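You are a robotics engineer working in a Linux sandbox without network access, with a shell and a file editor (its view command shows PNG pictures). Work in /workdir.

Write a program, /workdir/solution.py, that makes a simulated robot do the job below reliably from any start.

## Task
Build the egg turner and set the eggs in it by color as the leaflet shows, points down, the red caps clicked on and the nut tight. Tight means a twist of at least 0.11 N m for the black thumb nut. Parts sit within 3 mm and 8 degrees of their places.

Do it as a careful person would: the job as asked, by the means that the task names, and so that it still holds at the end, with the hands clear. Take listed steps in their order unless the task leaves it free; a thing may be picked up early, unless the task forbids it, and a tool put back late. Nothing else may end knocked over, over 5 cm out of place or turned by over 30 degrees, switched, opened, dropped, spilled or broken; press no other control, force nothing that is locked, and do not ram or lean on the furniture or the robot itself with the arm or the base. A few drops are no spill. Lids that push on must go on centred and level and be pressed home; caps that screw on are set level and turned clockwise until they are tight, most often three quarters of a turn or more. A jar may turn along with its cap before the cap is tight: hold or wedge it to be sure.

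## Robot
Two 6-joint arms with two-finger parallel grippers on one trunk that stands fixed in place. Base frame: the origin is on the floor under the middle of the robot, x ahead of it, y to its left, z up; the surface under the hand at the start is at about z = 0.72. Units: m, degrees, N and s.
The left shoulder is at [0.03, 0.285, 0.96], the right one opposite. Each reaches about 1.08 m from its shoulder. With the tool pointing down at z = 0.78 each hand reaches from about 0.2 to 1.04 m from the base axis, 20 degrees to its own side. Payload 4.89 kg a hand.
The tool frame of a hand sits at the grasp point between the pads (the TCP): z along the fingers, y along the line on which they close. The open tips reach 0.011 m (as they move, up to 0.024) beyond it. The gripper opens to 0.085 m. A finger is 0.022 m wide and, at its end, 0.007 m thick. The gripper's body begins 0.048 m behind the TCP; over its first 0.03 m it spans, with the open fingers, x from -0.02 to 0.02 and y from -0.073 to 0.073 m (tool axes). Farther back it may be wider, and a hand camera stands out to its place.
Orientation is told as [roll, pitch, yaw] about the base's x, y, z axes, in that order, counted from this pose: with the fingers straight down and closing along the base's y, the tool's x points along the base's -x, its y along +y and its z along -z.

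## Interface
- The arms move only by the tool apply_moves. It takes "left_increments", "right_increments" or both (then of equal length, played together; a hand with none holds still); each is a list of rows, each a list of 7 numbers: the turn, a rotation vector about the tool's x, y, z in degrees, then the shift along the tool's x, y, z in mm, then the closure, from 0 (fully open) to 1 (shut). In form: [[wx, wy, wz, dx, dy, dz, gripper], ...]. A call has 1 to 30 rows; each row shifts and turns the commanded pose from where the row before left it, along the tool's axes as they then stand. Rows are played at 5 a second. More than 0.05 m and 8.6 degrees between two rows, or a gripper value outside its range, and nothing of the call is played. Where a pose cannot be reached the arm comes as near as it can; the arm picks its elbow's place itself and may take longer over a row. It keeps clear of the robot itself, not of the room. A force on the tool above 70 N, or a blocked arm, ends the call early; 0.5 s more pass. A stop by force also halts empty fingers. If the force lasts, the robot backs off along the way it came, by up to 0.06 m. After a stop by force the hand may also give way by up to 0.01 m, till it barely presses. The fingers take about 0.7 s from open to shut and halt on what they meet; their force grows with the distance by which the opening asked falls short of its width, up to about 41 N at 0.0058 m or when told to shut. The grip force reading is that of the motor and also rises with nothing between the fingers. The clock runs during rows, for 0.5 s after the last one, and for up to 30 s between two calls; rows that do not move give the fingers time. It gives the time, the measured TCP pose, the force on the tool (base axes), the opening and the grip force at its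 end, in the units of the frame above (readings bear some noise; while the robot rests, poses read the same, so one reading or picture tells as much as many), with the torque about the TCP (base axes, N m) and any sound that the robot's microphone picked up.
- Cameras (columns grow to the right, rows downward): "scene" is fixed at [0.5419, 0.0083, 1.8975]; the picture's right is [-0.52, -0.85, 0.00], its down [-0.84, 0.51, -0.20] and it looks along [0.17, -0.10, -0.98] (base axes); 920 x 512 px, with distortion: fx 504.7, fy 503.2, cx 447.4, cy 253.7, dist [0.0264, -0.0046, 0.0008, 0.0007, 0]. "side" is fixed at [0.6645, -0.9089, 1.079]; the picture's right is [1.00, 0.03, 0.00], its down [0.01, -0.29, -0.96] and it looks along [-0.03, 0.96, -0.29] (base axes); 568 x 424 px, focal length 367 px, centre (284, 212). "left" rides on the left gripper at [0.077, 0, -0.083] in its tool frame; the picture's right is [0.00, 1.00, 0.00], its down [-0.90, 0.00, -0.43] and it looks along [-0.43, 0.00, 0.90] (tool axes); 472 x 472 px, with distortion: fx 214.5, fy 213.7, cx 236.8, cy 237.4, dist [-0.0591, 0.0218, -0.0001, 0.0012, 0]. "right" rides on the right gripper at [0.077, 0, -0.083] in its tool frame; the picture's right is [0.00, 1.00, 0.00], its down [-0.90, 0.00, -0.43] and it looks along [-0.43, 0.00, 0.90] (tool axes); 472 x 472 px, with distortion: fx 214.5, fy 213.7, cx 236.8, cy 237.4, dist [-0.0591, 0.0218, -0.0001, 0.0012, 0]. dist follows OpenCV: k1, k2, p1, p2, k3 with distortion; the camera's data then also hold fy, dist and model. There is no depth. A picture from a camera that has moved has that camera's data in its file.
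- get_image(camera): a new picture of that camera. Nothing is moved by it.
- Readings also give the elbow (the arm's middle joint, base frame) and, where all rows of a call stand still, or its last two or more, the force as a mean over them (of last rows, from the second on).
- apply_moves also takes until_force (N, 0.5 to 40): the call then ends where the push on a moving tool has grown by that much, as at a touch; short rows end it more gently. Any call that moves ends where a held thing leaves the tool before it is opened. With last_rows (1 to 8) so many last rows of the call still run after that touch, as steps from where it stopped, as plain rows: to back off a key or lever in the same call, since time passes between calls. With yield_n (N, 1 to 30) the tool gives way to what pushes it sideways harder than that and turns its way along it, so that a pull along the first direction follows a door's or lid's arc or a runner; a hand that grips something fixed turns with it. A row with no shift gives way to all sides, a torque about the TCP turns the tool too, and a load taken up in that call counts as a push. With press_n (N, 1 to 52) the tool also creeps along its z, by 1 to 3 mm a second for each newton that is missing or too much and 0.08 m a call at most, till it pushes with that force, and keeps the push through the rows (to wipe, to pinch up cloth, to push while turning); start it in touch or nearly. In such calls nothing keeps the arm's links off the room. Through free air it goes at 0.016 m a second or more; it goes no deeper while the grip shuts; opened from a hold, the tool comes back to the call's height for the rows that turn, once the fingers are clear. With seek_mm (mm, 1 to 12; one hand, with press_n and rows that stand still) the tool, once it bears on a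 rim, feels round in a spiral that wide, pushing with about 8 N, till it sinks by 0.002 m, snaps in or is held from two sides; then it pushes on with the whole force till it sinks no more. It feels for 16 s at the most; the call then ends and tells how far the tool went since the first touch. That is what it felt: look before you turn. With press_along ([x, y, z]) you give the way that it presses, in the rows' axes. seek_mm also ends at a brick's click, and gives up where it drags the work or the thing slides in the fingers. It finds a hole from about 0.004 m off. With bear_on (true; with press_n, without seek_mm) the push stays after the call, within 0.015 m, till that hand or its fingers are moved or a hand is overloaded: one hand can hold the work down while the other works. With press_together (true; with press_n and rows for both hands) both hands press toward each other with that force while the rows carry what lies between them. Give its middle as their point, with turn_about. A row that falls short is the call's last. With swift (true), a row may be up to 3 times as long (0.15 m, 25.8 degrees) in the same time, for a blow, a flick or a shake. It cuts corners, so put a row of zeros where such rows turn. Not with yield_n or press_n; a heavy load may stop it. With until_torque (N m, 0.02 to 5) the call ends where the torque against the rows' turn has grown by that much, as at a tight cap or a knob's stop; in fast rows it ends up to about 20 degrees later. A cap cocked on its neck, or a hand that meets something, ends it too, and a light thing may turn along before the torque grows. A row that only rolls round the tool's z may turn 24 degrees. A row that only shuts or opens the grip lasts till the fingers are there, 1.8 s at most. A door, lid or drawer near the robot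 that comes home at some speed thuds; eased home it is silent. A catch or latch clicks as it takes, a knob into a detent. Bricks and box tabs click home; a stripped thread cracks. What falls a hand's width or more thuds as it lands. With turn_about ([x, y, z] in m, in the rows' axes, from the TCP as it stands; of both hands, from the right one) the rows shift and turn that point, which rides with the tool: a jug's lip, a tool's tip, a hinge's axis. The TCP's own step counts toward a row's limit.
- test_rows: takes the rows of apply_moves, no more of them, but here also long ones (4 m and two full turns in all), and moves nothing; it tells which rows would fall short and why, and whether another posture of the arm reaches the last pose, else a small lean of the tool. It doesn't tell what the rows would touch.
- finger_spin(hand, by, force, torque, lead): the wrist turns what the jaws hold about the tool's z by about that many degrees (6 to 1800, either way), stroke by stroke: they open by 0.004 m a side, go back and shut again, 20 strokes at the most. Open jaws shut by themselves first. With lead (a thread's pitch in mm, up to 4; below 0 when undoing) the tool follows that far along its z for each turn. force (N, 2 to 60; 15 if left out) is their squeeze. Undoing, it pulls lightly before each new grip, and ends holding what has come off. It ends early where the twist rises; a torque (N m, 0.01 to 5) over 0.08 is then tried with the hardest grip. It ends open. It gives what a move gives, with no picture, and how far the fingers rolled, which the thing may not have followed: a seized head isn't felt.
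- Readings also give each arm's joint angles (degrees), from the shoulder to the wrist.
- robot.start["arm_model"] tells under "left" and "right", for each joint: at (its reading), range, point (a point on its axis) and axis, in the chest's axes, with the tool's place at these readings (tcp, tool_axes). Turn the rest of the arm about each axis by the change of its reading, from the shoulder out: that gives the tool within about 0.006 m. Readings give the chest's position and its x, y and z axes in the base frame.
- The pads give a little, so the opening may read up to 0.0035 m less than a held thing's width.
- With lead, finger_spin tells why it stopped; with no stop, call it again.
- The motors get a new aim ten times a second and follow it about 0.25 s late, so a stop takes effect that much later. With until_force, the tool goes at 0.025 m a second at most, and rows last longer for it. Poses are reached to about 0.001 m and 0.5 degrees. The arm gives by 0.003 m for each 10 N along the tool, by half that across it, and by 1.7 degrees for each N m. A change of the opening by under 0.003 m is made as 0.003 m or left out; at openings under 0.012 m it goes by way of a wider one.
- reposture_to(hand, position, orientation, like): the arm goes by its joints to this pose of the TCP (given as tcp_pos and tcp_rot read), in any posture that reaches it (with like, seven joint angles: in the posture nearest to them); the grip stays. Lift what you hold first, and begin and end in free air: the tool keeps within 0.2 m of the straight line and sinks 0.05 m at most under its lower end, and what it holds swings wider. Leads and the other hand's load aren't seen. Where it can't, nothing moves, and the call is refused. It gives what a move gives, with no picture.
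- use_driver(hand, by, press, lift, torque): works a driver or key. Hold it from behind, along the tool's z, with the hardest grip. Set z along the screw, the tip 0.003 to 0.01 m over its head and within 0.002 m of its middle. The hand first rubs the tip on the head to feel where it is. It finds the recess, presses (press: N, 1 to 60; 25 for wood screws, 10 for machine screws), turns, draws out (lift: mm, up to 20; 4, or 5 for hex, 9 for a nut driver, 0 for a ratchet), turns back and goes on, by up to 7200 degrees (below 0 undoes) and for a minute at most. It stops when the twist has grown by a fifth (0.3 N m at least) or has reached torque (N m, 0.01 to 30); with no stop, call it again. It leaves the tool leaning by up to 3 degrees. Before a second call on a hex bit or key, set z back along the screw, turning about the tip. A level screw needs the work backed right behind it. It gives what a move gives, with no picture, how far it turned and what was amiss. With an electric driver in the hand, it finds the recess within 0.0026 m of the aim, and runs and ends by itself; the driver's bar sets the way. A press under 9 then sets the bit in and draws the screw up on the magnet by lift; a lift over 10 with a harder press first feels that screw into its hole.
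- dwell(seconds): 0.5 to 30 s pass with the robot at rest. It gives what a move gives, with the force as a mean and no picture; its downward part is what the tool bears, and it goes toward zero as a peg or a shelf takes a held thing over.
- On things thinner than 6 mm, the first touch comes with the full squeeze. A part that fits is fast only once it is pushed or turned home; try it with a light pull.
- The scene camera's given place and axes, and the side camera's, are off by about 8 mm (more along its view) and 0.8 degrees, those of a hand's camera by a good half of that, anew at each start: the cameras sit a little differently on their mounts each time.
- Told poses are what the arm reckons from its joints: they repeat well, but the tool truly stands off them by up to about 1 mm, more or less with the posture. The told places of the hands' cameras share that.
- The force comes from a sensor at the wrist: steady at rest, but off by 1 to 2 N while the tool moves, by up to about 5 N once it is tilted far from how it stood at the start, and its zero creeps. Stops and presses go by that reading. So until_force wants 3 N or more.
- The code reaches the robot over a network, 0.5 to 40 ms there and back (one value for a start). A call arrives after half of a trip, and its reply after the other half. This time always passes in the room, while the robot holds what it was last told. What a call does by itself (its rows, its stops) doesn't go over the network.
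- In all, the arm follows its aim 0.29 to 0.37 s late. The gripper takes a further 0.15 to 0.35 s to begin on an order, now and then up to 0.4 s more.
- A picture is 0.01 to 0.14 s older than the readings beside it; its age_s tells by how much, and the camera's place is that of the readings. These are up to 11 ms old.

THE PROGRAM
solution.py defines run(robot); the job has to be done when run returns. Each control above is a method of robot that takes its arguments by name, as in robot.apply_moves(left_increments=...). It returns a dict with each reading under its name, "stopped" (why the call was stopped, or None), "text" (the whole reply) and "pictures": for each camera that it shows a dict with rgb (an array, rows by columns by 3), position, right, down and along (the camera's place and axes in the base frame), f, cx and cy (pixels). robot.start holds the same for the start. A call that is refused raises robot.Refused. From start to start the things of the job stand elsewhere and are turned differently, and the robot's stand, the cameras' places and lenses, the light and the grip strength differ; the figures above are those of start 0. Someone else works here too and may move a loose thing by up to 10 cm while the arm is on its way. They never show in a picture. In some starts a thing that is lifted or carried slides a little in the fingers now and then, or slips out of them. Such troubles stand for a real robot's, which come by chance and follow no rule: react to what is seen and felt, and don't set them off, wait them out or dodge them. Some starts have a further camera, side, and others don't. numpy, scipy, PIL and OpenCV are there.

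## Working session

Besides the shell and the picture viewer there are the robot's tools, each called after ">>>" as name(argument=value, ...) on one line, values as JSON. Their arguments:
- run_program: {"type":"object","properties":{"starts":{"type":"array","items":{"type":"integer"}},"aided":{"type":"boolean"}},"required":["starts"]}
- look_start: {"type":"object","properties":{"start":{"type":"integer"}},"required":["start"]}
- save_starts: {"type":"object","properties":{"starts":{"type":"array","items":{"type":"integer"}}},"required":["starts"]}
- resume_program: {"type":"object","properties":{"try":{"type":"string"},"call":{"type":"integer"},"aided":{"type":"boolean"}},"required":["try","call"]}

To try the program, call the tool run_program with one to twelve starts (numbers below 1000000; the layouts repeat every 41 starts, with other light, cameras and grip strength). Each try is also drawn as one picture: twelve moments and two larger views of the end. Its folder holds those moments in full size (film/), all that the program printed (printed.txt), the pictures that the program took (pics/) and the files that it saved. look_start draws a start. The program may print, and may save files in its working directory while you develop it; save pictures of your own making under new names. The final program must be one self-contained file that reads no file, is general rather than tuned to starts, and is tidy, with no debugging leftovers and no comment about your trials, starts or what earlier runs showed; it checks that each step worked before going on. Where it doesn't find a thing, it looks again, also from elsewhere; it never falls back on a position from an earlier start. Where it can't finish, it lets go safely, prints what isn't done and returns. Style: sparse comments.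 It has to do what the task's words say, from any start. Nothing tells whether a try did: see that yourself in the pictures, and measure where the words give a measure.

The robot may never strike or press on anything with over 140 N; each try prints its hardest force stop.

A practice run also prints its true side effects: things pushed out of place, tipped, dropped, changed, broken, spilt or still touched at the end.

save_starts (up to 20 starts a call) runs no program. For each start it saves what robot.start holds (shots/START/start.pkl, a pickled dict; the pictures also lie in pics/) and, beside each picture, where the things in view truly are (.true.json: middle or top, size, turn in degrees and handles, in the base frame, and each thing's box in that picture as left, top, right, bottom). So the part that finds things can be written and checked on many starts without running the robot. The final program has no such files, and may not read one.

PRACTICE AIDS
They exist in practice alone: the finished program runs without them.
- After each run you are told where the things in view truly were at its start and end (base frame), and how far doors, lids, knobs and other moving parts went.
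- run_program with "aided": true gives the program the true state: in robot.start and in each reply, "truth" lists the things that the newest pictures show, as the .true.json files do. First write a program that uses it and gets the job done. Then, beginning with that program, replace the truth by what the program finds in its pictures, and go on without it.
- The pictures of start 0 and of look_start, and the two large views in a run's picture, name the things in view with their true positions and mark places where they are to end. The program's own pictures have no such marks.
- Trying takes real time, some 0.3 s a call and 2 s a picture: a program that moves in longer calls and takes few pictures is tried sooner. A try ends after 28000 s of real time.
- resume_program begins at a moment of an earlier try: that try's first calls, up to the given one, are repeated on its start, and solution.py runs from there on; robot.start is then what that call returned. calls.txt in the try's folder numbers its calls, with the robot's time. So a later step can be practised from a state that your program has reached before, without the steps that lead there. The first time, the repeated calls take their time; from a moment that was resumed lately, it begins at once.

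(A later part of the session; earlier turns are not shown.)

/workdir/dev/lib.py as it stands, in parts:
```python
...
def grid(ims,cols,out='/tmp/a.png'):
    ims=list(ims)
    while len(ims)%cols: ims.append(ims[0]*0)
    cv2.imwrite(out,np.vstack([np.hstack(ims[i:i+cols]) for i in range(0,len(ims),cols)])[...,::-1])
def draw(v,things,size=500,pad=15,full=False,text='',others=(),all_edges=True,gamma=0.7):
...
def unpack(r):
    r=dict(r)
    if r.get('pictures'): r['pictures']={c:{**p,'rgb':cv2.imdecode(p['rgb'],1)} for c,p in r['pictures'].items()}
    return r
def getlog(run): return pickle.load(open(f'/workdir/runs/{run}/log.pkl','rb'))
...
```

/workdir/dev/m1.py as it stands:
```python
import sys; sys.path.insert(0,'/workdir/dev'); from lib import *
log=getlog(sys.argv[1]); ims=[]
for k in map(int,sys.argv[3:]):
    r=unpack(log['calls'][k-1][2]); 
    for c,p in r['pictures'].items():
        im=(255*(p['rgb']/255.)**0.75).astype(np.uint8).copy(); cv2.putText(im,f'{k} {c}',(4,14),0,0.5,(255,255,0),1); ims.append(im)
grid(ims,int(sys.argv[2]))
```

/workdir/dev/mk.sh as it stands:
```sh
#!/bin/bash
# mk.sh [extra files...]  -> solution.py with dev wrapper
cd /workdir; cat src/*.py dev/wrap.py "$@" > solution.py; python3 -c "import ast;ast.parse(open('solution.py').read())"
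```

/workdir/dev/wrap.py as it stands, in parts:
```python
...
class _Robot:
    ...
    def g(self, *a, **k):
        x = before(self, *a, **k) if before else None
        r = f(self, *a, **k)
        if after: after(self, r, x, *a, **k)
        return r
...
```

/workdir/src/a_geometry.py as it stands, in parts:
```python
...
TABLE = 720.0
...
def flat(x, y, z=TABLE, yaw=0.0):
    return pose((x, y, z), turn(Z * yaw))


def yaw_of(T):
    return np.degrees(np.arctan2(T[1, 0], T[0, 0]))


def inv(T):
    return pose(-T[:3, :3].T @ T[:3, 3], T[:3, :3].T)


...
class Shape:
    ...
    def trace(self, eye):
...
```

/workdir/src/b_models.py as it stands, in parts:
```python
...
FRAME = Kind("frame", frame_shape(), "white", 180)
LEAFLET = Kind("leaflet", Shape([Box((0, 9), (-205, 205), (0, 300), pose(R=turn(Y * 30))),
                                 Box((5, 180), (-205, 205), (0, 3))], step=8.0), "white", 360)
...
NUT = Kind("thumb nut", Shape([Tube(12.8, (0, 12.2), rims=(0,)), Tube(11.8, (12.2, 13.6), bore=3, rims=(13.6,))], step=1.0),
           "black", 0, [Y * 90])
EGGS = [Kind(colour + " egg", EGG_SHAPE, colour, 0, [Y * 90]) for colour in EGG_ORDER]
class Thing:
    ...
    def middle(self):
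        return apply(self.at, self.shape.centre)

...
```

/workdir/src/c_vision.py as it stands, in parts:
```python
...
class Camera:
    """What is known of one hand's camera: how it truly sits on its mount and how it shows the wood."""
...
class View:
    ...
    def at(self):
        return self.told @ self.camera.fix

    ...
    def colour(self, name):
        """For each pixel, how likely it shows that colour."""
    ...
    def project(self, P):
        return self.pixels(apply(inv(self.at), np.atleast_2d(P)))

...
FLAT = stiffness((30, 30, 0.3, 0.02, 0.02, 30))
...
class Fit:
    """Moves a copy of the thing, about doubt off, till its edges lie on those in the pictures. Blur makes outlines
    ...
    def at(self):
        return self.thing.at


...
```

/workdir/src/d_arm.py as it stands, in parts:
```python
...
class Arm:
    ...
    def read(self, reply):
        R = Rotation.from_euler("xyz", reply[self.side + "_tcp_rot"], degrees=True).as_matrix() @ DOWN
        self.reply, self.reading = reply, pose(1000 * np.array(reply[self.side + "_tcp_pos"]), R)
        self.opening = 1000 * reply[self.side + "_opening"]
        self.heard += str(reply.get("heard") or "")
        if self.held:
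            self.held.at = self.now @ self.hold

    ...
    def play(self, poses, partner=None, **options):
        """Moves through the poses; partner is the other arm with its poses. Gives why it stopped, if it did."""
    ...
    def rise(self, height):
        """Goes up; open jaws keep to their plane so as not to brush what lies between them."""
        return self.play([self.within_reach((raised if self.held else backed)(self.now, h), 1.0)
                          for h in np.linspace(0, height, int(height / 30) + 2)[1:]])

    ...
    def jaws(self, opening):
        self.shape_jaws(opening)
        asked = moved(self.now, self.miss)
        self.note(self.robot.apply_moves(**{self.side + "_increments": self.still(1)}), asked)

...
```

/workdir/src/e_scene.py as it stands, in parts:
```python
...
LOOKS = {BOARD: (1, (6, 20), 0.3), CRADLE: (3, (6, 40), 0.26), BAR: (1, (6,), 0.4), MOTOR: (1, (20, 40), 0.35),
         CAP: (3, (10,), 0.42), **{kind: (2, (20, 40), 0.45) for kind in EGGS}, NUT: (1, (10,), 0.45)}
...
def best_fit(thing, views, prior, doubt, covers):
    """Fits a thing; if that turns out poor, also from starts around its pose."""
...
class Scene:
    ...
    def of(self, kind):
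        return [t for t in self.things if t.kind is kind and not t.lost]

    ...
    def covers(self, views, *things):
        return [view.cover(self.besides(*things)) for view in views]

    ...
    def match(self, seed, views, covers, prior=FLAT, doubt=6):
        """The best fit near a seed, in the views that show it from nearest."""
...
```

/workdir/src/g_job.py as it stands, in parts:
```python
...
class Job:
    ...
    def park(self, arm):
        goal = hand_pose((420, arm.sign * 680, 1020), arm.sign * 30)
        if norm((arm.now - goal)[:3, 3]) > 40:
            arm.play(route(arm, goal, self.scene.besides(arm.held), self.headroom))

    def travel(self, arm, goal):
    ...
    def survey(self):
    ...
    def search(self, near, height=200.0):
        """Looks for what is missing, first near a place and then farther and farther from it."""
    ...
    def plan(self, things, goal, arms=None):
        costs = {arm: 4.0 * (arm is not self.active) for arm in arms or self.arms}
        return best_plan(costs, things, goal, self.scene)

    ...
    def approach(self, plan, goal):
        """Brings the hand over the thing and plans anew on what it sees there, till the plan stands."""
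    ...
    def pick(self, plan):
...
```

```bash
cd /workdir && grep -n -B7 -A3 "MISHAP" runs/012_start47/trace.txt | cut -c1-200 | head -60;  grep -n -B7 -A3 "MISHAP" runs/012_start77/trace.txt | cut -c1-200
```

```text
100-[127 219.0] === ATTEMPT link bar
101-[130 228.8]    fit link bar score 0.95 sharp 0.96 seen 1.00 moved [ 0.26 -0.19  0.03] [-0.   -0.   -0.01]
102-[130 228.8]  pick left cost 0.8 at [799.27 563.37 753.61] lean 0 roll -34 thing lean 0
103-[131 228.8]    apply_moves {'until_force': 5} z 753.4 F [0.0, 0.0, 0.8] open 0.0221 
104-[132 232.7]    fit link bar score 0.00 sharp 0.23 seen 1.00 moved [ 0.13  0.79 -0.01] [-0.    0.    0.73]
105-[135 236.8]  search [799.27 563.37 730.97] ['link bar']
106-[141 247.0]   add link bar [851.67 587.47 731.13] lean 0 yaw 166
107:[141 247.0] !!! MISHAP the fingers missed the link bar
108-[141 247.0] === ATTEMPT link bar
109-[143 251.9]    fit link bar score 0.94 sharp 0.95 seen 1.00 moved [ 0.24 -0.25 -0.18] [0.   0.   0.07]
110-[143 251.9]  pick left cost 0.8 at [851.92 587.22 753.59] lean 0 roll -36 thing lean 0
--
167-[209 341.2] === ATTEMPT thumb nut
168-[212 351.0]    fit thumb nut score 0.71 sharp 0.76 seen 1.00 moved [4.4  1.11 0.  ] [-0.    0.    0.02]
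169-[212 351.0]  pick right cost 0.3 at [ 902.53 -345.76  746.18] lean 0 roll 34 thing lean 0
170-[213 351.0]    apply_moves {'until_force': 5} z 746.0 F [0.0, 0.1, 0.3] open 0.0421 
171-[214 354.9]    fit thumb nut score 0.57 sharp 0.72 seen 1.00 moved [-4.44 -1.7  -0.01] [-0.    0.   -0.05]
172-[215 356.5]  search [ 898.09 -347.46  726.74] ['thumb nut']
173-[221 366.5]   add thumb nut [ 898.41 -347.43  726.75] lean 0 yaw 0
174:[221 366.5] !!! MISHAP the hand had to come again for the thumb nut
175-[221 366.5] === ATTEMPT thumb nut
176-[223 368.8]    fit thumb nut score 0.52 sharp 0.53 seen 1.00 moved [ 1.52 -2.86  0.  ] [ 0.    0.   -0.08]
177-[223 368.8]  pick right cost 0.3 at [ 899.93 -350.29  746.19] lean 0 roll -86 thing lean 0
178-[224 368.8]    apply_moves {'until_force': 5} z 746.4 F [-0.2, 0.1, 0.2] open 0.0421 
179-[225 373.0]    fit thumb nut score 0.51 sharp 0.69 seen 1.00 moved [-0.7   3.87 -0.02] [ 0.   -0.    0.01]
180-[226 374.7]  search [ 899.23 -346.42  726.74] ['thumb nut']
181-[232 383.8]   add thumb nut [ 899.01 -347.31  726.76] lean 0 yaw 0
182:[232 383.8] !!! MISHAP the hand had to come again for the thumb nut
183-[232 383.8] === ATTEMPT thumb nut
184-[234 386.6]    fit thumb nut score 0.57 sharp 0.58 seen 1.00 moved [-1.12  4.02  0.  ] [-0.    0.    0.06]
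185-[234 386.6]  pick right cost 0.3 at [ 897.89 -343.29  746.19] lean 0 roll 94 thing lean 0
186-[235 386.6]    apply_moves {'until_force': 5} z 746.6 F [-0.4, -0.2, 0.2] open 0.0424 
187-[236 390.6]    fit thumb nut score 0.53 sharp 0.67 seen 1.00 moved [ 0.79 -4.99 -0.  ] [-0.    0.   -0.19]
188-[237 392.1]  search [ 898.69 -348.28  726.76] ['thumb nut']
189-[243 401.0]   add thumb nut [ 898.48 -347.48  726.75] lean 0 yaw -0
190:[243 401.0] !!! MISHAP the hand had to come again for the thumb nut
191-[243 401.0] === ATTEMPT thumb nut
192-[245 404.1]    fit thumb nut score 0.61 sharp 0.67 seen 1.00 moved [-0.25 -3.97 -0.  ] [-0.    0.   -0.01]
193-[245 404.1]  pick right cost 0.3 at [ 898.23 -351.45  746.18] lean 0 roll -71 thing lean 0
194-[246 404.1]    apply_moves {'until_force': 5} z 746.6 F [-0.4, -0.2, 0.0] open 0.0416 
195-[247 408.2]    fit thumb nut score 0.58 sharp 0.66 seen 1.00 moved [ 0.43  4.97 -0.  ] [ 0.    0.   -0.57]
196-[248 409.9]  search [ 898.66 -346.49  726.74] ['thumb nut']
197-[254 418.6]   add thumb nut [ 898.68 -347.49  726.76] lean 0 yaw -0
198:[254 418.6] !!! MISHAP the hand had to come again for the thumb nut
199-[254 418.6] === ATTEMPT thumb nut
200-[256 420.7]    fit thumb nut score 0.63 sharp 0.64 seen 1.00 moved [ 0.46  4.38 -0.  ] [ 0.   -0.    0.28]
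201-[256 420.7]  pick right cost 0.3 at [ 899.14 -343.11  746.19] lean 0 roll 79 thing lean 0
202-[257 420.7]    apply_moves {'until_force': 5} z 746.1 F [0.0, 0.0, -0.1] open 0.0424 
203-[258 424.7]    fit thumb nut score 0.59 sharp 0.66 seen 1.00 moved [-0.84 -5.07 -0.02] [-0.  -0.  -0.1]
204-[259 426.3]  search [ 898.29 -348.19  726.73] ['thumb nut']
205-[265 435.2]   add thumb nut [ 898.51 -347.41  726.76] lean 0 yaw -0
206:[265 435.2] !!! MISHAP the hand had to come again for the thumb nut
207-[265 435.2] === ATTEMPT thumb nut
208-[267 438.4]    fit thumb nut score 0.33 sharp 0.79 seen 1.00 moved [0.65 0.57 0.  ] [ 0. -0. -0.]
209-[267 438.4]  pick right cost 0.3 at [ 899.16 -346.84  746.19] lean 0 roll -101 thing lean 0
58-[72 137.1]  put cradle [  1.25 104.68  19.96] lean [-0.1   0.01] yaw 0.0
59-[72 137.1] === ATTEMPT motor
60-[75 146.0]    fit motor score 0.43 sharp 0.55 seen 1.00 moved [0.09 0.24 0.02] [0.   0.   0.91]
61-[75 146.0]  pick right cost 1.5 at [ 682.29 -355.73  769.7 ] lean 0 roll -20 thing lean 0
62-[76 146.0]    apply_moves {'until_force': 5} z 794.9 F [0.6, -0.1, 1.3] open 0.0465 stopped in row 10 (right hand): the force on the tool changed by as mu
63-[77 150.5]  search [ 682.29 -355.73  757.96] ['motor']
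64-[83 160.1]   add motor [ 675.74 -358.19  757.89] lean 0 yaw 63
65:[83 160.1] !!! MISHAP the fingers met something over the motor
66-[83 160.1] === ATTEMPT motor
67-[85 163.9]    fit motor score 0.84 sharp 0.86 seen 1.00 moved [-0.07 -0.56  0.02] [0.   0.   0.47]
68-[85 163.9]  pick right cost 0.2 at [ 675.67 -358.75  769.64] lean 0 roll 70 thing lean 0
```

```bash
cd /workdir && sed -n '1,34p;76,84p;289,296p' runs/012_start67/trace.txt | cut -c1-200; python3 dev/m1.py 012_start47 4 212 214 223 225 234 236 245 247
```

```text
[20 38.9]   add egg board [ 765.01 -193.88  731.44] lean 0 yaw 90
[20 38.9]   add cradle [790.59 338.47 751.97] lean 0 yaw -29
[20 38.9]   add cradle [800.01 646.9  752.04] lean 0 yaw -170
[20 38.9]   add cradle [741.5  487.85 752.12] lean 0 yaw -2
[20 38.9]   add link bar [701.14 568.78 730.95] lean 0 yaw -0
[20 38.9]   add motor [ 593.27 -372.28  757.99] lean 0 yaw 62
[20 38.9]   add cap [992.43 -69.66 727.79] lean 0 yaw 1
[20 38.9]   add cap [ 876.65 -100.58  727.76] lean 0 yaw 0
[20 38.9]   add cap [922.27 -25.92 727.79] lean 0 yaw -0
[20 38.9]   add white egg [ 727.25 -193.48  758.41] lean 2 yaw -2
[20 38.9]   add white egg [ 802.25 -118.43  758.14] lean 0 yaw -2
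[20 38.9]   add blue egg [ 873.88 -211.64  749.25] lean 3 yaw 1
[20 38.9]   add blue egg [ 613.16 -133.44  748.34] lean 0 yaw -0
[20 38.9]   add brown egg [ 802.34 -193.65  758.36] lean 3 yaw 0
[20 38.9]   add thumb nut [ 889.58 -341.75  726.78] lean 0 yaw -0
[20 38.9]  search [790.13 100.98 752.14] ['brown egg']
[26 64.7]    fit frame score 0.89 sharp 0.90 seen 3.00 moved [-0.06 -0.23  0.24] [ 0.01  0.   -0.  ]
[32 74.1]    fit frame score 0.87 sharp 0.89 seen 3.00 moved [-0.06  0.26  0.23] [ 0.    0.01 -0.04]
[38 84.2]    fit frame score 0.81 sharp 0.89 seen 2.18 moved [ 0.14 -0.17  0.05] [0.01 0.01 0.06]
[44 95.0]   add brown egg [ 603.92 -328.52  739.77] lean 84 yaw 87
[44 95.0] == REARRANGE brown egg [ 603.92 -328.52  739.77] lean 84
[48 103.0]  search [ 603.92 -328.52  739.77] ['brown egg']
[67 143.6]   add brown egg [ 603.78 -328.47  740.24] lean 85 yaw 148
[67 143.6] == REARRANGE brown egg [ 603.78 -328.47  740.24] lean 85
[71 152.0]  search [ 603.78 -328.47  740.24] ['brown egg']
[89 183.0]   add brown egg [ 603.87 -328.48  740.6 ] lean 84 yaw 148
[89 183.0] == REARRANGE brown egg [ 603.87 -328.48  740.6 ] lean 84
[93 191.1]  search [ 603.87 -328.48  740.6 ] ['brown egg']
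[111 222.3]   add brown egg [ 603.82 -328.36  740.06] lean 86 yaw 53
[111 222.3] == REARRANGE brown egg [ 603.82 -328.36  740.06] lean 86
[115 230.1]  search [ 603.82 -328.36  740.06] ['brown egg']
[169 323.6]    fit frame score 0.88 sharp 0.89 seen 2.93 moved [-0.32  1.06  0.13] [ 0.01 -0.    0.06]
[188 362.1]    fit frame score 0.81 sharp 0.89 seen 2.19 moved [ 0.21 -0.93 -0.02] [ 0.01  0.   -0.08]
[242 447.4] === ATTEMPT cradle 1
[293 524.8] === ATTEMPT motor
[296 534.2]    fit motor score 0.20 sharp 0.48 seen 1.00 moved [ 0.54 -1.18  0.01] [ 0.   -0.   -0.72]
[296 534.2]  search [ 593.27 -372.28  757.99] ['motor', 'brown egg']
[302 543.6]   add motor [ 593.24 -371.41  758.18] lean 0 yaw -7
[314 565.5]   add brown egg [ 604.02 -328.5   740.61] lean 83 yaw 119
[314 565.5] !!! MISHAP the motor wasn't where it had been
[314 565.5] === ATTEMPT motor
[316 568.9]    fit motor score 0.85 sharp 0.90 seen 0.83 moved [ 0.17 -0.77 -0.03] [ 0.   -0.    0.47]
[316 568.9]  pick right cost 3.9 at [ 593.41 -372.18  768.83] lean 0 roll -87 thing lean 0
[1596 3252.2] === ATTEMPT front brown egg
[1596 3252.2] == REARRANGE brown egg [ 604.02 -328.5   740.61] lean 83
[1600 3262.4]  search [ 604.02 -328.5   740.61] ['blue egg', 'brown egg']
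[1613 3294.2]   add brown egg [ 603.55 -328.41  740.15] lean 83 yaw 144
[1655 3368.6]    fit frame score 0.89 sharp 0.91 seen 1.78 moved [-0.07  0.95  0.39] [0.   0.   0.12]
[1674 3407.1]    fit frame score 0.78 sharp 0.86 seen 1.43 moved [ 0.12 -0.8  -0.26] [-0.   -0.   -0.16]
[1728 3492.2] === ATTEMPT front brown egg
[1728 3492.2] == REARRANGE brown egg [ 603.55 -328.41  740.15] lean 83
```

View /tmp/a.png

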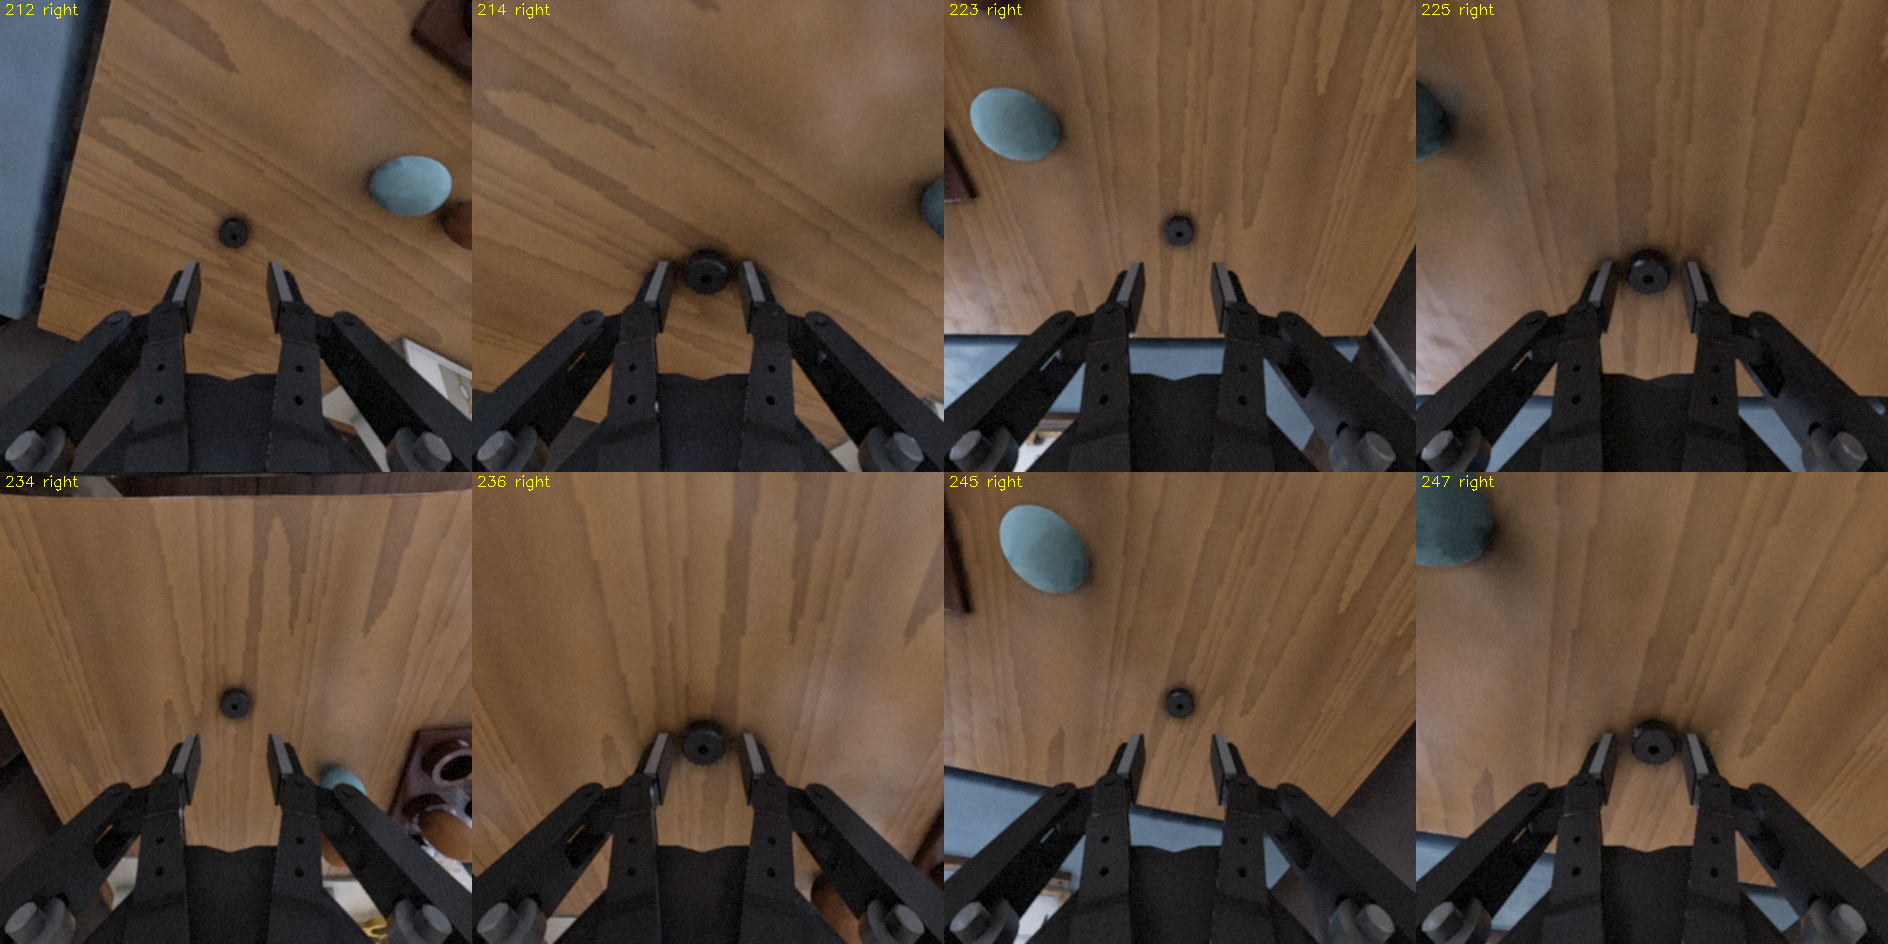

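```bash
cd /workdir && cat >> dev/lib.py <<'EOF'
KN={k.name:k for k in [FRAME,LEAFLET,*LOOKS]}
def snapat(log,call):
    k=max([k for k in log['snaps'] if k<=call] or [min(log['snaps'])]); d=pickle.loads(log['snaps'][k]); S=Scene()
    S.things=[Thing(KN[n],at) for n,at,*_ in d['things']]
    for t,x in zip(S.things,d['things']): t.lost=x[4]
    S.frame,S.table=S.things[0],d['table']; cams={}
    for s,c in zip(('left','right'),d['cams']): cams[s]=Camera(); cams[s].fix,cams[s].wood=c[:2]
    return S,cams
def viewat(log,call,cams):
    r=unpack(log['calls'][call-1][2]); (s,p),=r['pictures'].items()
    o=next((c[2][s+'_opening'] for c in log['calls'][call-1::-1] if s+'_opening' in c[2]),0.085)
    v=View(p,cams[s],o*1000); v.side=s; return v
def drawmap(v,things,name,**k):
    im=v.image; v.image=np.dstack([v.colour(name)*255]*3); out=draw(v,things,gamma=1,**k); v.image=im; return out
EOF
cat > /tmp/t1.py <<'EOF'
exec(open('/workdir/dev/lib.py').read())
log=getlog('012_start47'); S,cams=snapat(log,209); ims=[]
t=S.of(NUT)[0]; t.at=flat(898.6,-347.4)
for c in (212,223,225):
    v=viewat(log,c,cams); f=best_fit(t,[v],FLAT,6,S.covers([v],t)); g=Fit(t,[v],FLAT,1.5,S.covers([v],t))
    print(f.at[:3,3],f.score,f.sharp,g.at[:3,3],g.score,g.sharp)
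    ims+=[draw(v,[f.thing],330,pad=20),drawmap(v,[f.thing],'black',size=330,pad=20)]
    u=v.project(t.middle)[0].astype(int); print(v.image[u[1]-25:u[1]+25:3,u[0]-4].astype(int).T, v.camera.wood)
log=getlog('012_start67'); S,cams=snapat(log,44); t=S.of(EGGS[2])[1]
V=[viewat(log,c,cams) for c in (46,48,1598)]
f=S.match(t,V[:2],S.covers(V[:2],t),doubt=4); print(f.at[:3,3],f.score,f.sharp,f.thing.lean)
for v in V: ims+=[draw(v,[f.thing],330,pad=30),drawmap(v,[f.thing],'brown',size=330,pad=30)]
grid(ims,6)
EOF
python3 /tmp/t1.py
```

```text
[ 902.51 -345.74  720.  ] 0.7127596389077318 0.7574059104960694 [ 898.39 -347.39  720.01] 0.4796672002455269 0.71623352457846
[[69 63 53 34 14 20 16 15 17 13 14 16 15 27 71 78 77]
 [43 42 37 23  9 21 15 15 16 11 13 15 15 14 50 52 47]
 [28 25 22 15  8 21 16 16 17 12 12 15 14 10 28 27 25]] [ 0.36 -0.43]
[ 899.03 -346.75  720.  ] 0.53973616305543 0.7369949546957864 [ 899.02 -346.75  720.  ] 0.5550738228046824 0.7385010935411891
[[75 62 47 33  9 18 23 25 24 24 25 21 26 37 61 86 97]
 [52 43 30 24  6 17 21 26 23 24 24 22 24 27 41 60 70]
 [35 28 20 16  2 15 24 27 26 25 26 23 26 23 26 39 45]] [ 0.37 -0.44]
[ 899.28 -346.38  719.98] 0.5193705205039629 0.690563034787494 [ 899.26 -346.41  719.98] 0.514829546399962 0.6880653755480037
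[[24  5  5  7 24 30 18 21 21 20  5  8 20 16 16 30 64]
 [19  3  3  4 23 29 19 21 19 17  6  7 18 17 16 25 46]
 [12  4  3  5 25 32 20 22 21 18  7  6 19 16 17 21 32]] [ 0.37 -0.45]
[ 603.94 -329.01  739.85] 0.3686587234319438 0.8971813384075061 84.5290560712534
```

View /tmp/a.png

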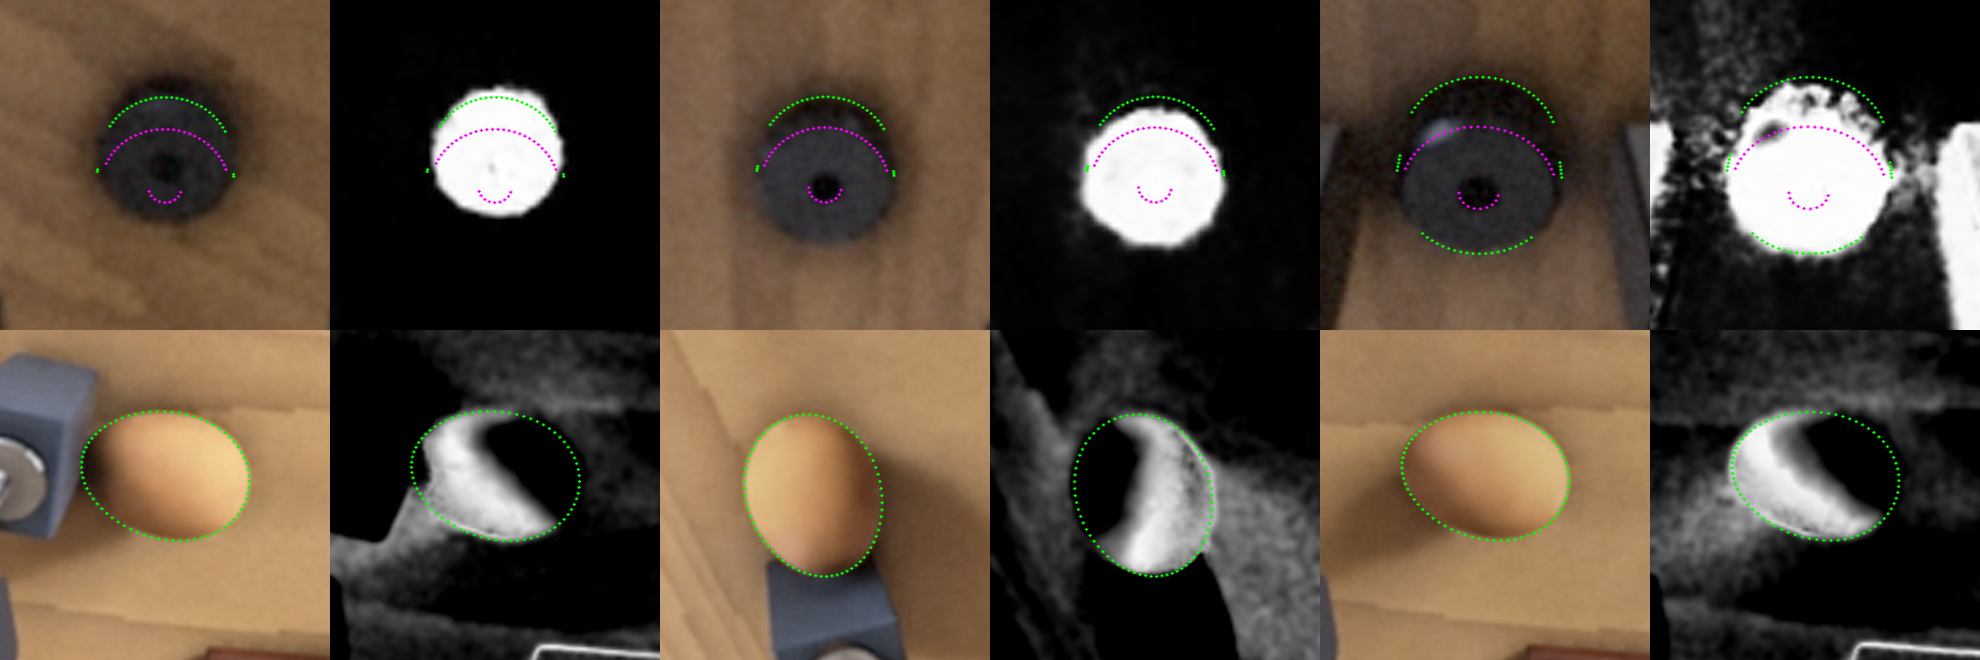

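```bash
cd /workdir && cat > /tmp/res.py <<'EOF'
def _w(j):
    j.survey()
    hs=[40,52,62,72,82,92]
    eggs=[t for t in j.scene.things if t.kind in EGGS and t.lean<20]
    for k,(t,h) in enumerate(zip(eggs,hs)):
        step=next(s for s in j.steps if s.kind is t.kind)
        try:
            p=j.plan([t],step); p=j.approach(p,step); j.pick(p); a=p.arm
            seat=flat(600+60*(k%2),j.scene.frame.middle[1]-50+70*k,TABLE+28.5+h,yaw_of(t.at))
            j.travel(a,seat@inv(a.hold)); a.heard=''; a.held=None; t.lost=True
            a.jaws(62); a.play([a.now]*6); print('drop',h,t.kind.name,repr(a.heard)); a.rise(40)
        except Mishap as m: print(h,m)
Job.work=_w
Job.finish=lambda j:[j.park(a) for a in j.arms]
EOF
dev/mk.sh /tmp/res.py
```

```text
(no output)
```

>>> run_program(starts=[5,9], aided=true)

```text
start 5: the program ran to its end; ended at 185 s after 88 calls; force stops 0; side effects: turner brown egg1 broken; turner blue egg1 broken; turner blue egg2 broken; turner white egg1 broken; turner white egg2 broken; picture: runs/013_start5/film.png
truly, at the start (base frame, m): yellow egg cradle middle [0.731, 0.297, 0.752], turned -100.0 degrees; yellow egg cradle middle [0.728, 0.391, 0.752], turned -89.0 degrees; yellow egg cradle middle [0.7, 0.464, 0.752], turned -96.0 degrees; turner motor middle [0.899, -0.428, 0.758], turned -121.0 degrees; blue link bar middle [0.701, 0.589, 0.731], turned -36.0 degrees; brown setting egg middle [0.814, -0.159, 0.748], turned 68.0 degrees; brown setting egg middle [0.764, -0.387, 0.748], turned -101.0 degrees; blue setting egg middle [0.633, -0.11, 0.758], turned -94.0 degrees; blue setting egg middle [0.828, -0.247, 0.748], turned 129.0 degrees; white setting egg middle [0.708, -0.114, 0.758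], turned -94.0 degrees; white setting egg middle [0.628, -0.184, 0.758], turned -94.0 degrees; red pin cap middle [0.844, 0.061, 0.728], turned -39.0 degrees; red pin cap middle [0.829, -0.012, 0.728], turned -115.0 degrees; red pin cap middle [0.792, -0.091, 0.728], turned 131.0 degrees; black thumb nut middle [0.601, -0.355, 0.727], turned -55.0 degrees; egg turner frame middle [0.69, 0.1, 0.751], turned -90.0 degrees
truly, at the end (base frame, m): yellow egg cradle middle [0.742, 0.314, 0.752], turned -128.0 degrees; yellow egg cradle middle [0.729, 0.392, 0.752], turned -89.0 degrees; yellow egg cradle middle [0.7, 0.464, 0.752], turned -96.0 degrees; turner motor middle [0.899, -0.428, 0.758], turned -121.0 degrees; blue link bar middle [0.701, 0.589, 0.731], turned -36.0 degrees; brown setting egg middle [0.563, 0.332, 0.741], turned 63.0 degrees; brown setting egg middle [0.623, 0.329, 0.741], turned -123.0 degrees; blue setting egg middle [-9.925, -6.104, -60.009], turned -89.0 degrees; blue setting egg middle [0.69, 0.269, 0.742], turned -66.0 degrees; white setting egg middle [-9.898, -4.101, -59.972], turned -95.0 degrees; white setting egg middle [-9.926, -3.104, -60.009], turned -91.0 degrees; red pin cap middle [0.844, 0.061, 0.728], turned -39.0 degrees; red pin cap middle [0.829, -0.012, 0.728], turned -115.0 degrees; red pin cap middle [0.792, -0.091, 0.728], turned 131.0 degrees; black thumb nut middle [0.601, -0.355, 0.727], turned -55.0 degrees; long white divider middle [0.72, -0.759, 0.75], turned 0.0 degrees
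drop 40 white egg 'crash'
drop 52 white egg 'crash'
drop 62 blue egg 'crash'
drop 72 blue egg 'crash'
drop 82 brown egg 'crash, thud'
drop 92 brown egg ''

start 9: the program ran to its end; ended at 183 s after 88 calls; force stops 0; side effects: turner brown egg1 broken; turner blue egg1 broken; turner white egg1 broken; turner white egg2 broken; picture: runs/013_start9/film.png
truly, at the start (base frame, m): yellow egg cradle middle [0.738, 0.304, 0.752], turned -95.0 degrees; yellow egg cradle middle [0.745, 0.387, 0.752], turned -92.0 degrees; yellow egg cradle middle [0.777, 0.479, 0.752], turned -84.0 degrees; turner motor middle [0.645, -0.39, 0.758], turned -150.0 degrees; blue link bar middle [0.831, 0.579, 0.731], turned 13.0 degrees; brown setting egg middle [0.947, -0.188, 0.748], turned -153.0 degrees; brown setting egg middle [0.708, -0.278, 0.758], turned -73.0 degrees; blue setting egg middle [0.665, -0.135, 0.758], turned -73.0 degrees; blue setting egg middle [0.78, -0.257, 0.758], turned -73.0 degrees; white setting egg middle [0.736, -0.113, 0.758], turned -73.0 degrees; white setting egg middle [0.686, -0.206, 0.758], turned -73.0 degrees; red pin cap middle [0.971, 0.064, 0.728], turned -84.0 degrees; red pin cap middle [0.946, -0.051, 0.728], turned -121.0 degrees; red pin cap middle [0.856, -0.092, 0.728], turned -149.0 degrees; black thumb nut middle [0.796, -0.381, 0.727], turned -123.0 degrees; egg turner frame middle [0.79, 0.1, 0.751], turned -90.0 degrees
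truly, at the end (base frame, m): yellow egg cradle middle [0.738, 0.304, 0.752], turned -85.0 degrees; yellow egg cradle middle [0.745, 0.389, 0.752], turned -93.0 degrees; yellow egg cradle middle [0.777, 0.479, 0.752], turned -84.0 degrees; turner motor middle [0.645, -0.39, 0.758], turned -150.0 degrees; blue link bar middle [0.831, 0.579, 0.731], turned 13.0 degrees; brown setting egg middle [0.664, 0.357, 0.742], turned -35.0 degrees; brown setting egg middle [0.601, 0.332, 0.748], turned -72.0 degrees; blue setting egg middle [-9.806, -6.103, -59.972], turned -69.0 degrees; blue setting egg middle [0.599, 0.19, 0.748], turned -71.0 degrees; white setting egg middle [-9.798, -4.102, -59.972], turned -70.0 degrees; white setting egg middle [-9.801, -3.097, -59.972], turned -76.0 degrees; red pin cap middle [0.971, 0.064, 0.728], turned -84.0 degrees; red pin cap middle [0.946, -0.051, 0.728], turned -121.0 degrees; red pin cap middle [0.856, -0.092, 0.728], turned -149.0 degrees; black thumb nut middle [0.796, -0.381, 0.727], turned -123.0 degrees
drop 40 white egg 'crash'
drop 52 white egg 'crash'
drop 62 blue egg ''
drop 72 blue egg 'crash'
drop 82 brown egg ''
drop 92 brown egg 'crash'
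```

```bash
cd /workdir && sed -i 's/hs=\[40,52,62,72,82,92\]/hs=[9,14,19,24,29,34]/; s/flat(600+60\*(k%2),j.scene.frame.middle\[1\]-50+70\*k/flat(560,j.scene.frame.middle[1]-100+95*k/' /tmp/res.py && dev/mk.sh /tmp/res.py
```

```text
(no output)
```

>>> run_program(starts=[8,9], aided=true)

```text
start 8: the program ran to its end; ended at 186 s after 89 calls; force stops 0; side effects: none; picture: runs/014_start8/film.png
truly, at the start (base frame, m): yellow egg cradle middle [0.616, 0.365, 0.752], turned 16.0 degrees; yellow egg cradle middle [0.904, 0.408, 0.752], turned 52.0 degrees; yellow egg cradle middle [0.662, 0.587, 0.752], turned 93.0 degrees; turner motor middle [0.618, -0.345, 0.758], turned -139.0 degrees; blue link bar middle [0.95, 0.514, 0.731], turned 1.0 degrees; brown setting egg middle [0.803, -0.195, 0.758], turned -90.0 degrees; brown setting egg middle [0.58, -0.133, 0.748], turned 171.0 degrees; blue setting egg middle [0.623, 0.0, 0.748], turned 48.0 degrees; blue setting egg middle [0.803, -0.27, 0.758], turned -90.0 degrees; white setting egg middle [0.803, -0.12, 0.758], turned -90.0 degrees; white setting egg middle [0.728, -0.195, 0.758], turned -90.0 degrees; red pin cap middle [0.935, 0.074, 0.728], turned -176.0 degrees; red pin cap middle [0.949, -0.123, 0.728], turned -103.0 degrees; red pin cap middle [0.933, -0.013, 0.728], turned -12.0 degrees; black thumb nut middle [0.71, -0.351, 0.727], turned -30.0 degrees; six-cup egg board middle [0.765, -0.195, 0.732], turned -90.0 degrees
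truly, at the end (base frame, m): yellow egg cradle middle [0.617, 0.365, 0.752], turned 17.0 degrees; yellow egg cradle middle [0.904, 0.408, 0.752], turned 52.0 degrees; yellow egg cradle middle [0.662, 0.587, 0.752], turned 93.0 degrees; turner motor middle [0.618, -0.345, 0.758], turned -139.0 degrees; blue link bar middle [0.95, 0.514, 0.731], turned 1.0 degrees; brown setting egg middle [0.558, 0.475, 0.748], turned -90.0 degrees; brown setting egg middle [0.591, 0.32, 0.746], turned -170.0 degrees; blue setting egg middle [0.537, 0.244, 0.742], turned -4.0 degrees; blue setting egg middle [0.535, 0.387, 0.741], turned 147.0 degrees; white setting egg middle [0.536, 0.139, 0.741], turned -142.0 degrees; white setting egg middle [0.547, 0.049, 0.744], turned 137.0 degrees; red pin cap middle [0.935, 0.074, 0.728], turned -176.0 degrees; red pin cap middle [0.949, -0.123, 0.728], turned -103.0 degrees; red pin cap middle [0.933, -0.013, 0.728], turned -12.0 degrees; black thumb nut middle [0.71, -0.351, 0.727], turned -30.0 degrees
drop 9 white egg ''
drop 14 white egg ''
drop 19 blue egg ''
drop 24 blue egg ''
drop 29 brown egg ''
drop 34 brown egg ''

start 9: the program ran to its end; ended at 185 s after 89 calls; force stops 0; side effects: turner brown egg1 broken; picture: runs/014_start9/film.png
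truly, at the start (base frame, m): yellow egg cradle middle [0.738, 0.304, 0.752], turned -95.0 degrees; yellow egg cradle middle [0.745, 0.387, 0.752], turned -92.0 degrees; yellow egg cradle middle [0.777, 0.479, 0.752], turned -84.0 degrees; turner motor middle [0.645, -0.39, 0.758], turned -150.0 degrees; blue link bar middle [0.831, 0.579, 0.731], turned 13.0 degrees; brown setting egg middle [0.947, -0.188, 0.748], turned -153.0 degrees; brown setting egg middle [0.708, -0.278, 0.758], turned -73.0 degrees; blue setting egg middle [0.665, -0.135, 0.758], turned -73.0 degrees; blue setting egg middle [0.78, -0.257, 0.758], turned -73.0 degrees; white setting egg middle [0.736, -0.113, 0.758], turned -73.0 degrees; white setting egg middle [0.686, -0.206, 0.758], turned -73.0 degrees; red pin cap middle [0.971, 0.064, 0.728], turned -84.0 degrees; red pin cap middle [0.946, -0.051, 0.728], turned -121.0 degrees; red pin cap middle [0.856, -0.092, 0.728], turned -149.0 degrees; black thumb nut middle [0.796, -0.381, 0.727], turned -123.0 degrees; egg turner frame middle [0.79, 0.1, 0.751], turned -90.0 degrees
truly, at the end (base frame, m): yellow egg cradle middle [0.738, 0.304, 0.752], turned -95.0 degrees; yellow egg cradle middle [0.745, 0.387, 0.752], turned -92.0 degrees; yellow egg cradle middle [0.777, 0.479, 0.752], turned -84.0 degrees; turner motor middle [0.645, -0.39, 0.758], turned -150.0 degrees; blue link bar middle [0.831, 0.579, 0.731], turned 13.0 degrees; brown setting egg middle [-9.802, -8.102, -59.972], turned -155.0 degrees; brown setting egg middle [0.574, 0.357, 0.742], turned -23.0 degrees; blue setting egg middle [0.561, 0.188, 0.748], turned -73.0 degrees; blue setting egg middle [0.531, 0.38, 0.741], turned -14.0 degrees; white setting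 egg middle [0.525, 0.121, 0.742], turned -126.0 degrees; white setting egg middle [0.56, -0.001, 0.749], turned -74.0 degrees; red pin cap middle [0.971, 0.064, 0.728], turned -84.0 degrees; red pin cap middle [0.946, -0.051, 0.728], turned -121.0 degrees; red pin cap middle [0.856, -0.092, 0.728], turned -149.0 degrees; black thumb nut middle [0.796, -0.381, 0.727], turned -123.0 degrees
drop 9 white egg ''
drop 14 white egg ''
drop 19 blue egg ''
drop 24 blue egg ''
drop 29 brown egg ''
drop 34 brown egg 'crash'
```

```bash
cd /workdir && cat > dev/st.py <<'EOF'
import re,sys,glob,collections,numpy as np
D=collections.defaultdict(list)
for f in glob.glob('/workdir/runs/'+sys.argv[1]+'*/trace.txt'):
    L=open(f).read().split('\n'); ph=''
    for i,l in enumerate(L):
        m=re.search(r'fit (.*) score (\S+) sharp (\S+) seen',l)
        if m:
            nx=L[i+1]; ph='hover' if ' pick ' in nx else 'low' if 'gripped' in nx else 'put' if ' put ' in nx else 'other'
            D[m[1],ph].append((float(m[2]),float(m[3])))
for k in sorted(D):
    a=np.array(D[k]); print(k,len(a),'score',np.sort(a[:,0])[:3],np.median(a[:,0]).round(2),'sharp',np.sort(a[:,1])[:4],np.median(a[:,1]).round(2))
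EOF
python3 dev/st.py 012; grep -h "SLID" runs/012*/trace.txt | cut -c1-100; cat dev/replay.py
```

```text
('blue egg', 'hover') 17 score [0.81 0.84 0.86] 0.93 sharp [0.86 0.87 0.9  0.91] 0.93
('blue egg', 'low') 16 score [0.71 0.75 0.76] 0.87 sharp [0.83 0.84 0.84 0.85] 0.88
('blue egg', 'other') 1 score [0.54] 0.54 sharp [0.82] 0.82
('blue egg', 'put') 15 score [0.67 0.78 0.79] 0.92 sharp [0.78 0.87 0.88 0.9 ] 0.92
('brown egg', 'hover') 12 score [0.65 0.67 0.75] 0.84 sharp [0.68 0.76 0.78 0.83] 0.89
('brown egg', 'low') 12 score [0.67 0.68 0.7 ] 0.8 sharp [0.73 0.75 0.78 0.82] 0.84
('brown egg', 'other') 2 score [0.66 0.84] 0.75 sharp [0.67 0.87] 0.77
('brown egg', 'put') 12 score [0.53 0.53 0.67] 0.72 sharp [0.68 0.75 0.76 0.77] 0.79
('cap', 'hover') 19 score [0.7  0.7  0.72] 0.81 sharp [0.7  0.71 0.72 0.74] 0.81
('cap', 'low') 19 score [0.   0.   0.24] 0.76 sharp [0.   0.32 0.64 0.67] 0.76
('cap', 'put') 19 score [0.59 0.64 0.66] 0.79 sharp [0.59 0.69 0.73 0.73] 0.79
('cradle', 'hover') 21 score [0.35 0.46 0.48] 0.55 sharp [0.75 0.77 0.77 0.78] 0.85
('cradle', 'low') 20 score [0.54 0.55 0.57] 0.6 sharp [0.75 0.75 0.75 0.76] 0.78
('cradle', 'other') 4 score [0.   0.08 0.16] 0.12 sharp [0.21 0.37 0.45 0.63] 0.41
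('cradle', 'put') 19 score [0.62 0.79 0.82] 0.83 sharp [0.78 0.83 0.84 0.85] 0.87
('egg board', 'other') 10 score [0.37 0.4  0.42] 0.45 sharp [0.55 0.57 0.6  0.65] 0.68
('frame', 'other') 237 score [0.35 0.55 0.55] 0.85 sharp [0.64 0.66 0.73 0.76] 0.89
('link bar', 'hover') 9 score [0.82 0.92 0.92] 0.94 sharp [0.83 0.92 0.93 0.94] 0.95
('link bar', 'low') 8 score [0.65 0.82 0.85] 0.9 sharp [0.87 0.9  0.91 0.92] 0.92
('link bar', 'other') 1 score [0.] 0.0 sharp [0.23] 0.23
('link bar', 'put') 7 score [0.79 0.81 0.85] 0.86 sharp [0.81 0.84 0.86 0.88] 0.88
('motor', 'hover') 7 score [0.43 0.76 0.83] 0.84 sharp [0.55 0.76 0.84 0.86] 0.86
('motor', 'low') 5 score [0.72 0.77 0.78] 0.78 sharp [0.79 0.8  0.83 0.84] 0.83
('motor', 'other') 2 score [0.2  0.68] 0.44 sharp [0.48 0.7 ] 0.59
('motor', 'put') 6 score [0.6  0.61 0.63] 0.64 sharp [0.72 0.72 0.76 0.77] 0.76
('thumb nut', 'hover') 11 score [0.33 0.52 0.57] 0.65 sharp [0.53 0.58 0.64 0.67] 0.78
('thumb nut', 'low') 6 score [0.46 0.68 0.69] 0.7 sharp [0.64 0.7  0.76 0.76] 0.76
('thumb nut', 'other') 11 score [0.28 0.31 0.38] 0.51 sharp [0.48 0.53 0.56 0.56] 0.61
('thumb nut', 'put') 6 score [0.35 0.41 0.44] 0.47 sharp [0.56 0.62 0.63 0.66] 0.64
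('white egg', 'hover') 13 score [0.92 0.94 0.94] 0.95 sharp [0.92 0.94 0.94 0.94] 0.95
('white egg', 'low') 13 score [0.78 0.82 0.87] 0.92 sharp [0.78 0.87 0.87 0.89] 0.92
('white egg', 'other') 1 score [0.95] 0.95 sharp [0.95] 0.95
('white egg', 'put') 13 score [0.51 0.53 0.61] 0.72 sharp [0.85 0.86 0.91 0.91] 0.93
[52 110.3]  SLID [-0.31 -0.03  0.93] [ 0.01 10.41 -0.01]
[87 175.2]  SLID [-0.02 -0.11  1.37] [-0.09 -0.14 -0.18]
[321 576.5]  SLID [ 2.24  0.01 -0.38] [-0.02 -1.68 -0.01]
[246 563.2]  SLID [-0.41 -0.01 -0.3 ] [ 0.   -0.25 -0.  ]
[280 606.1]  SLID [0.18 0.01 0.28] [ 0.   -0.14 -0.  ]
import pickle,sys,cv2,numpy as np
class Done(BaseException): pass
class Fake:
    class Refused(Exception): pass
    def __init__(self,log,stop=None):
        self.log,self.k,self.stop=log,0,stop; self.start=self.un(log['start']); self.truth=self.start.get('truth')
    def un(self,r):
        r=dict(r)
        if r.get('pictures'): r['pictures']={c:{**p,'rgb':cv2.imdecode(p['rgb'],1)} for c,p in r['pictures'].items()}
        return r
    def __getattr__(self,name):
        def call(**kw):
            if self.k>=len(self.log['calls']) or self.k==self.stop: raise Done()
            n,k,r=self.log['calls'][self.k]; self.k+=1
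            if n!=name: print('diverged at',self.k,n,name); raise Done()
            if 'refused' in r: raise self.Refused(r['refused'])
            if r.get('truth'): self.truth=r['truth']
            return self.un(r)
        return call
def replay(run,patch=None,stop=None,src=None):
    G={'__name__':'sol'}; exec(compile(open(src or f'/workdir/runs/{run}/solution.py').read(),'solution.py','exec'),G); G['REPLAY']=True
    f=Fake(pickle.load(open(f'/workdir/runs/{run}/log.pkl','rb')),stop); G['FAKE']=f
    if patch: patch(G)
    try: G['run'](f)
    except Done: pass
    return G
```

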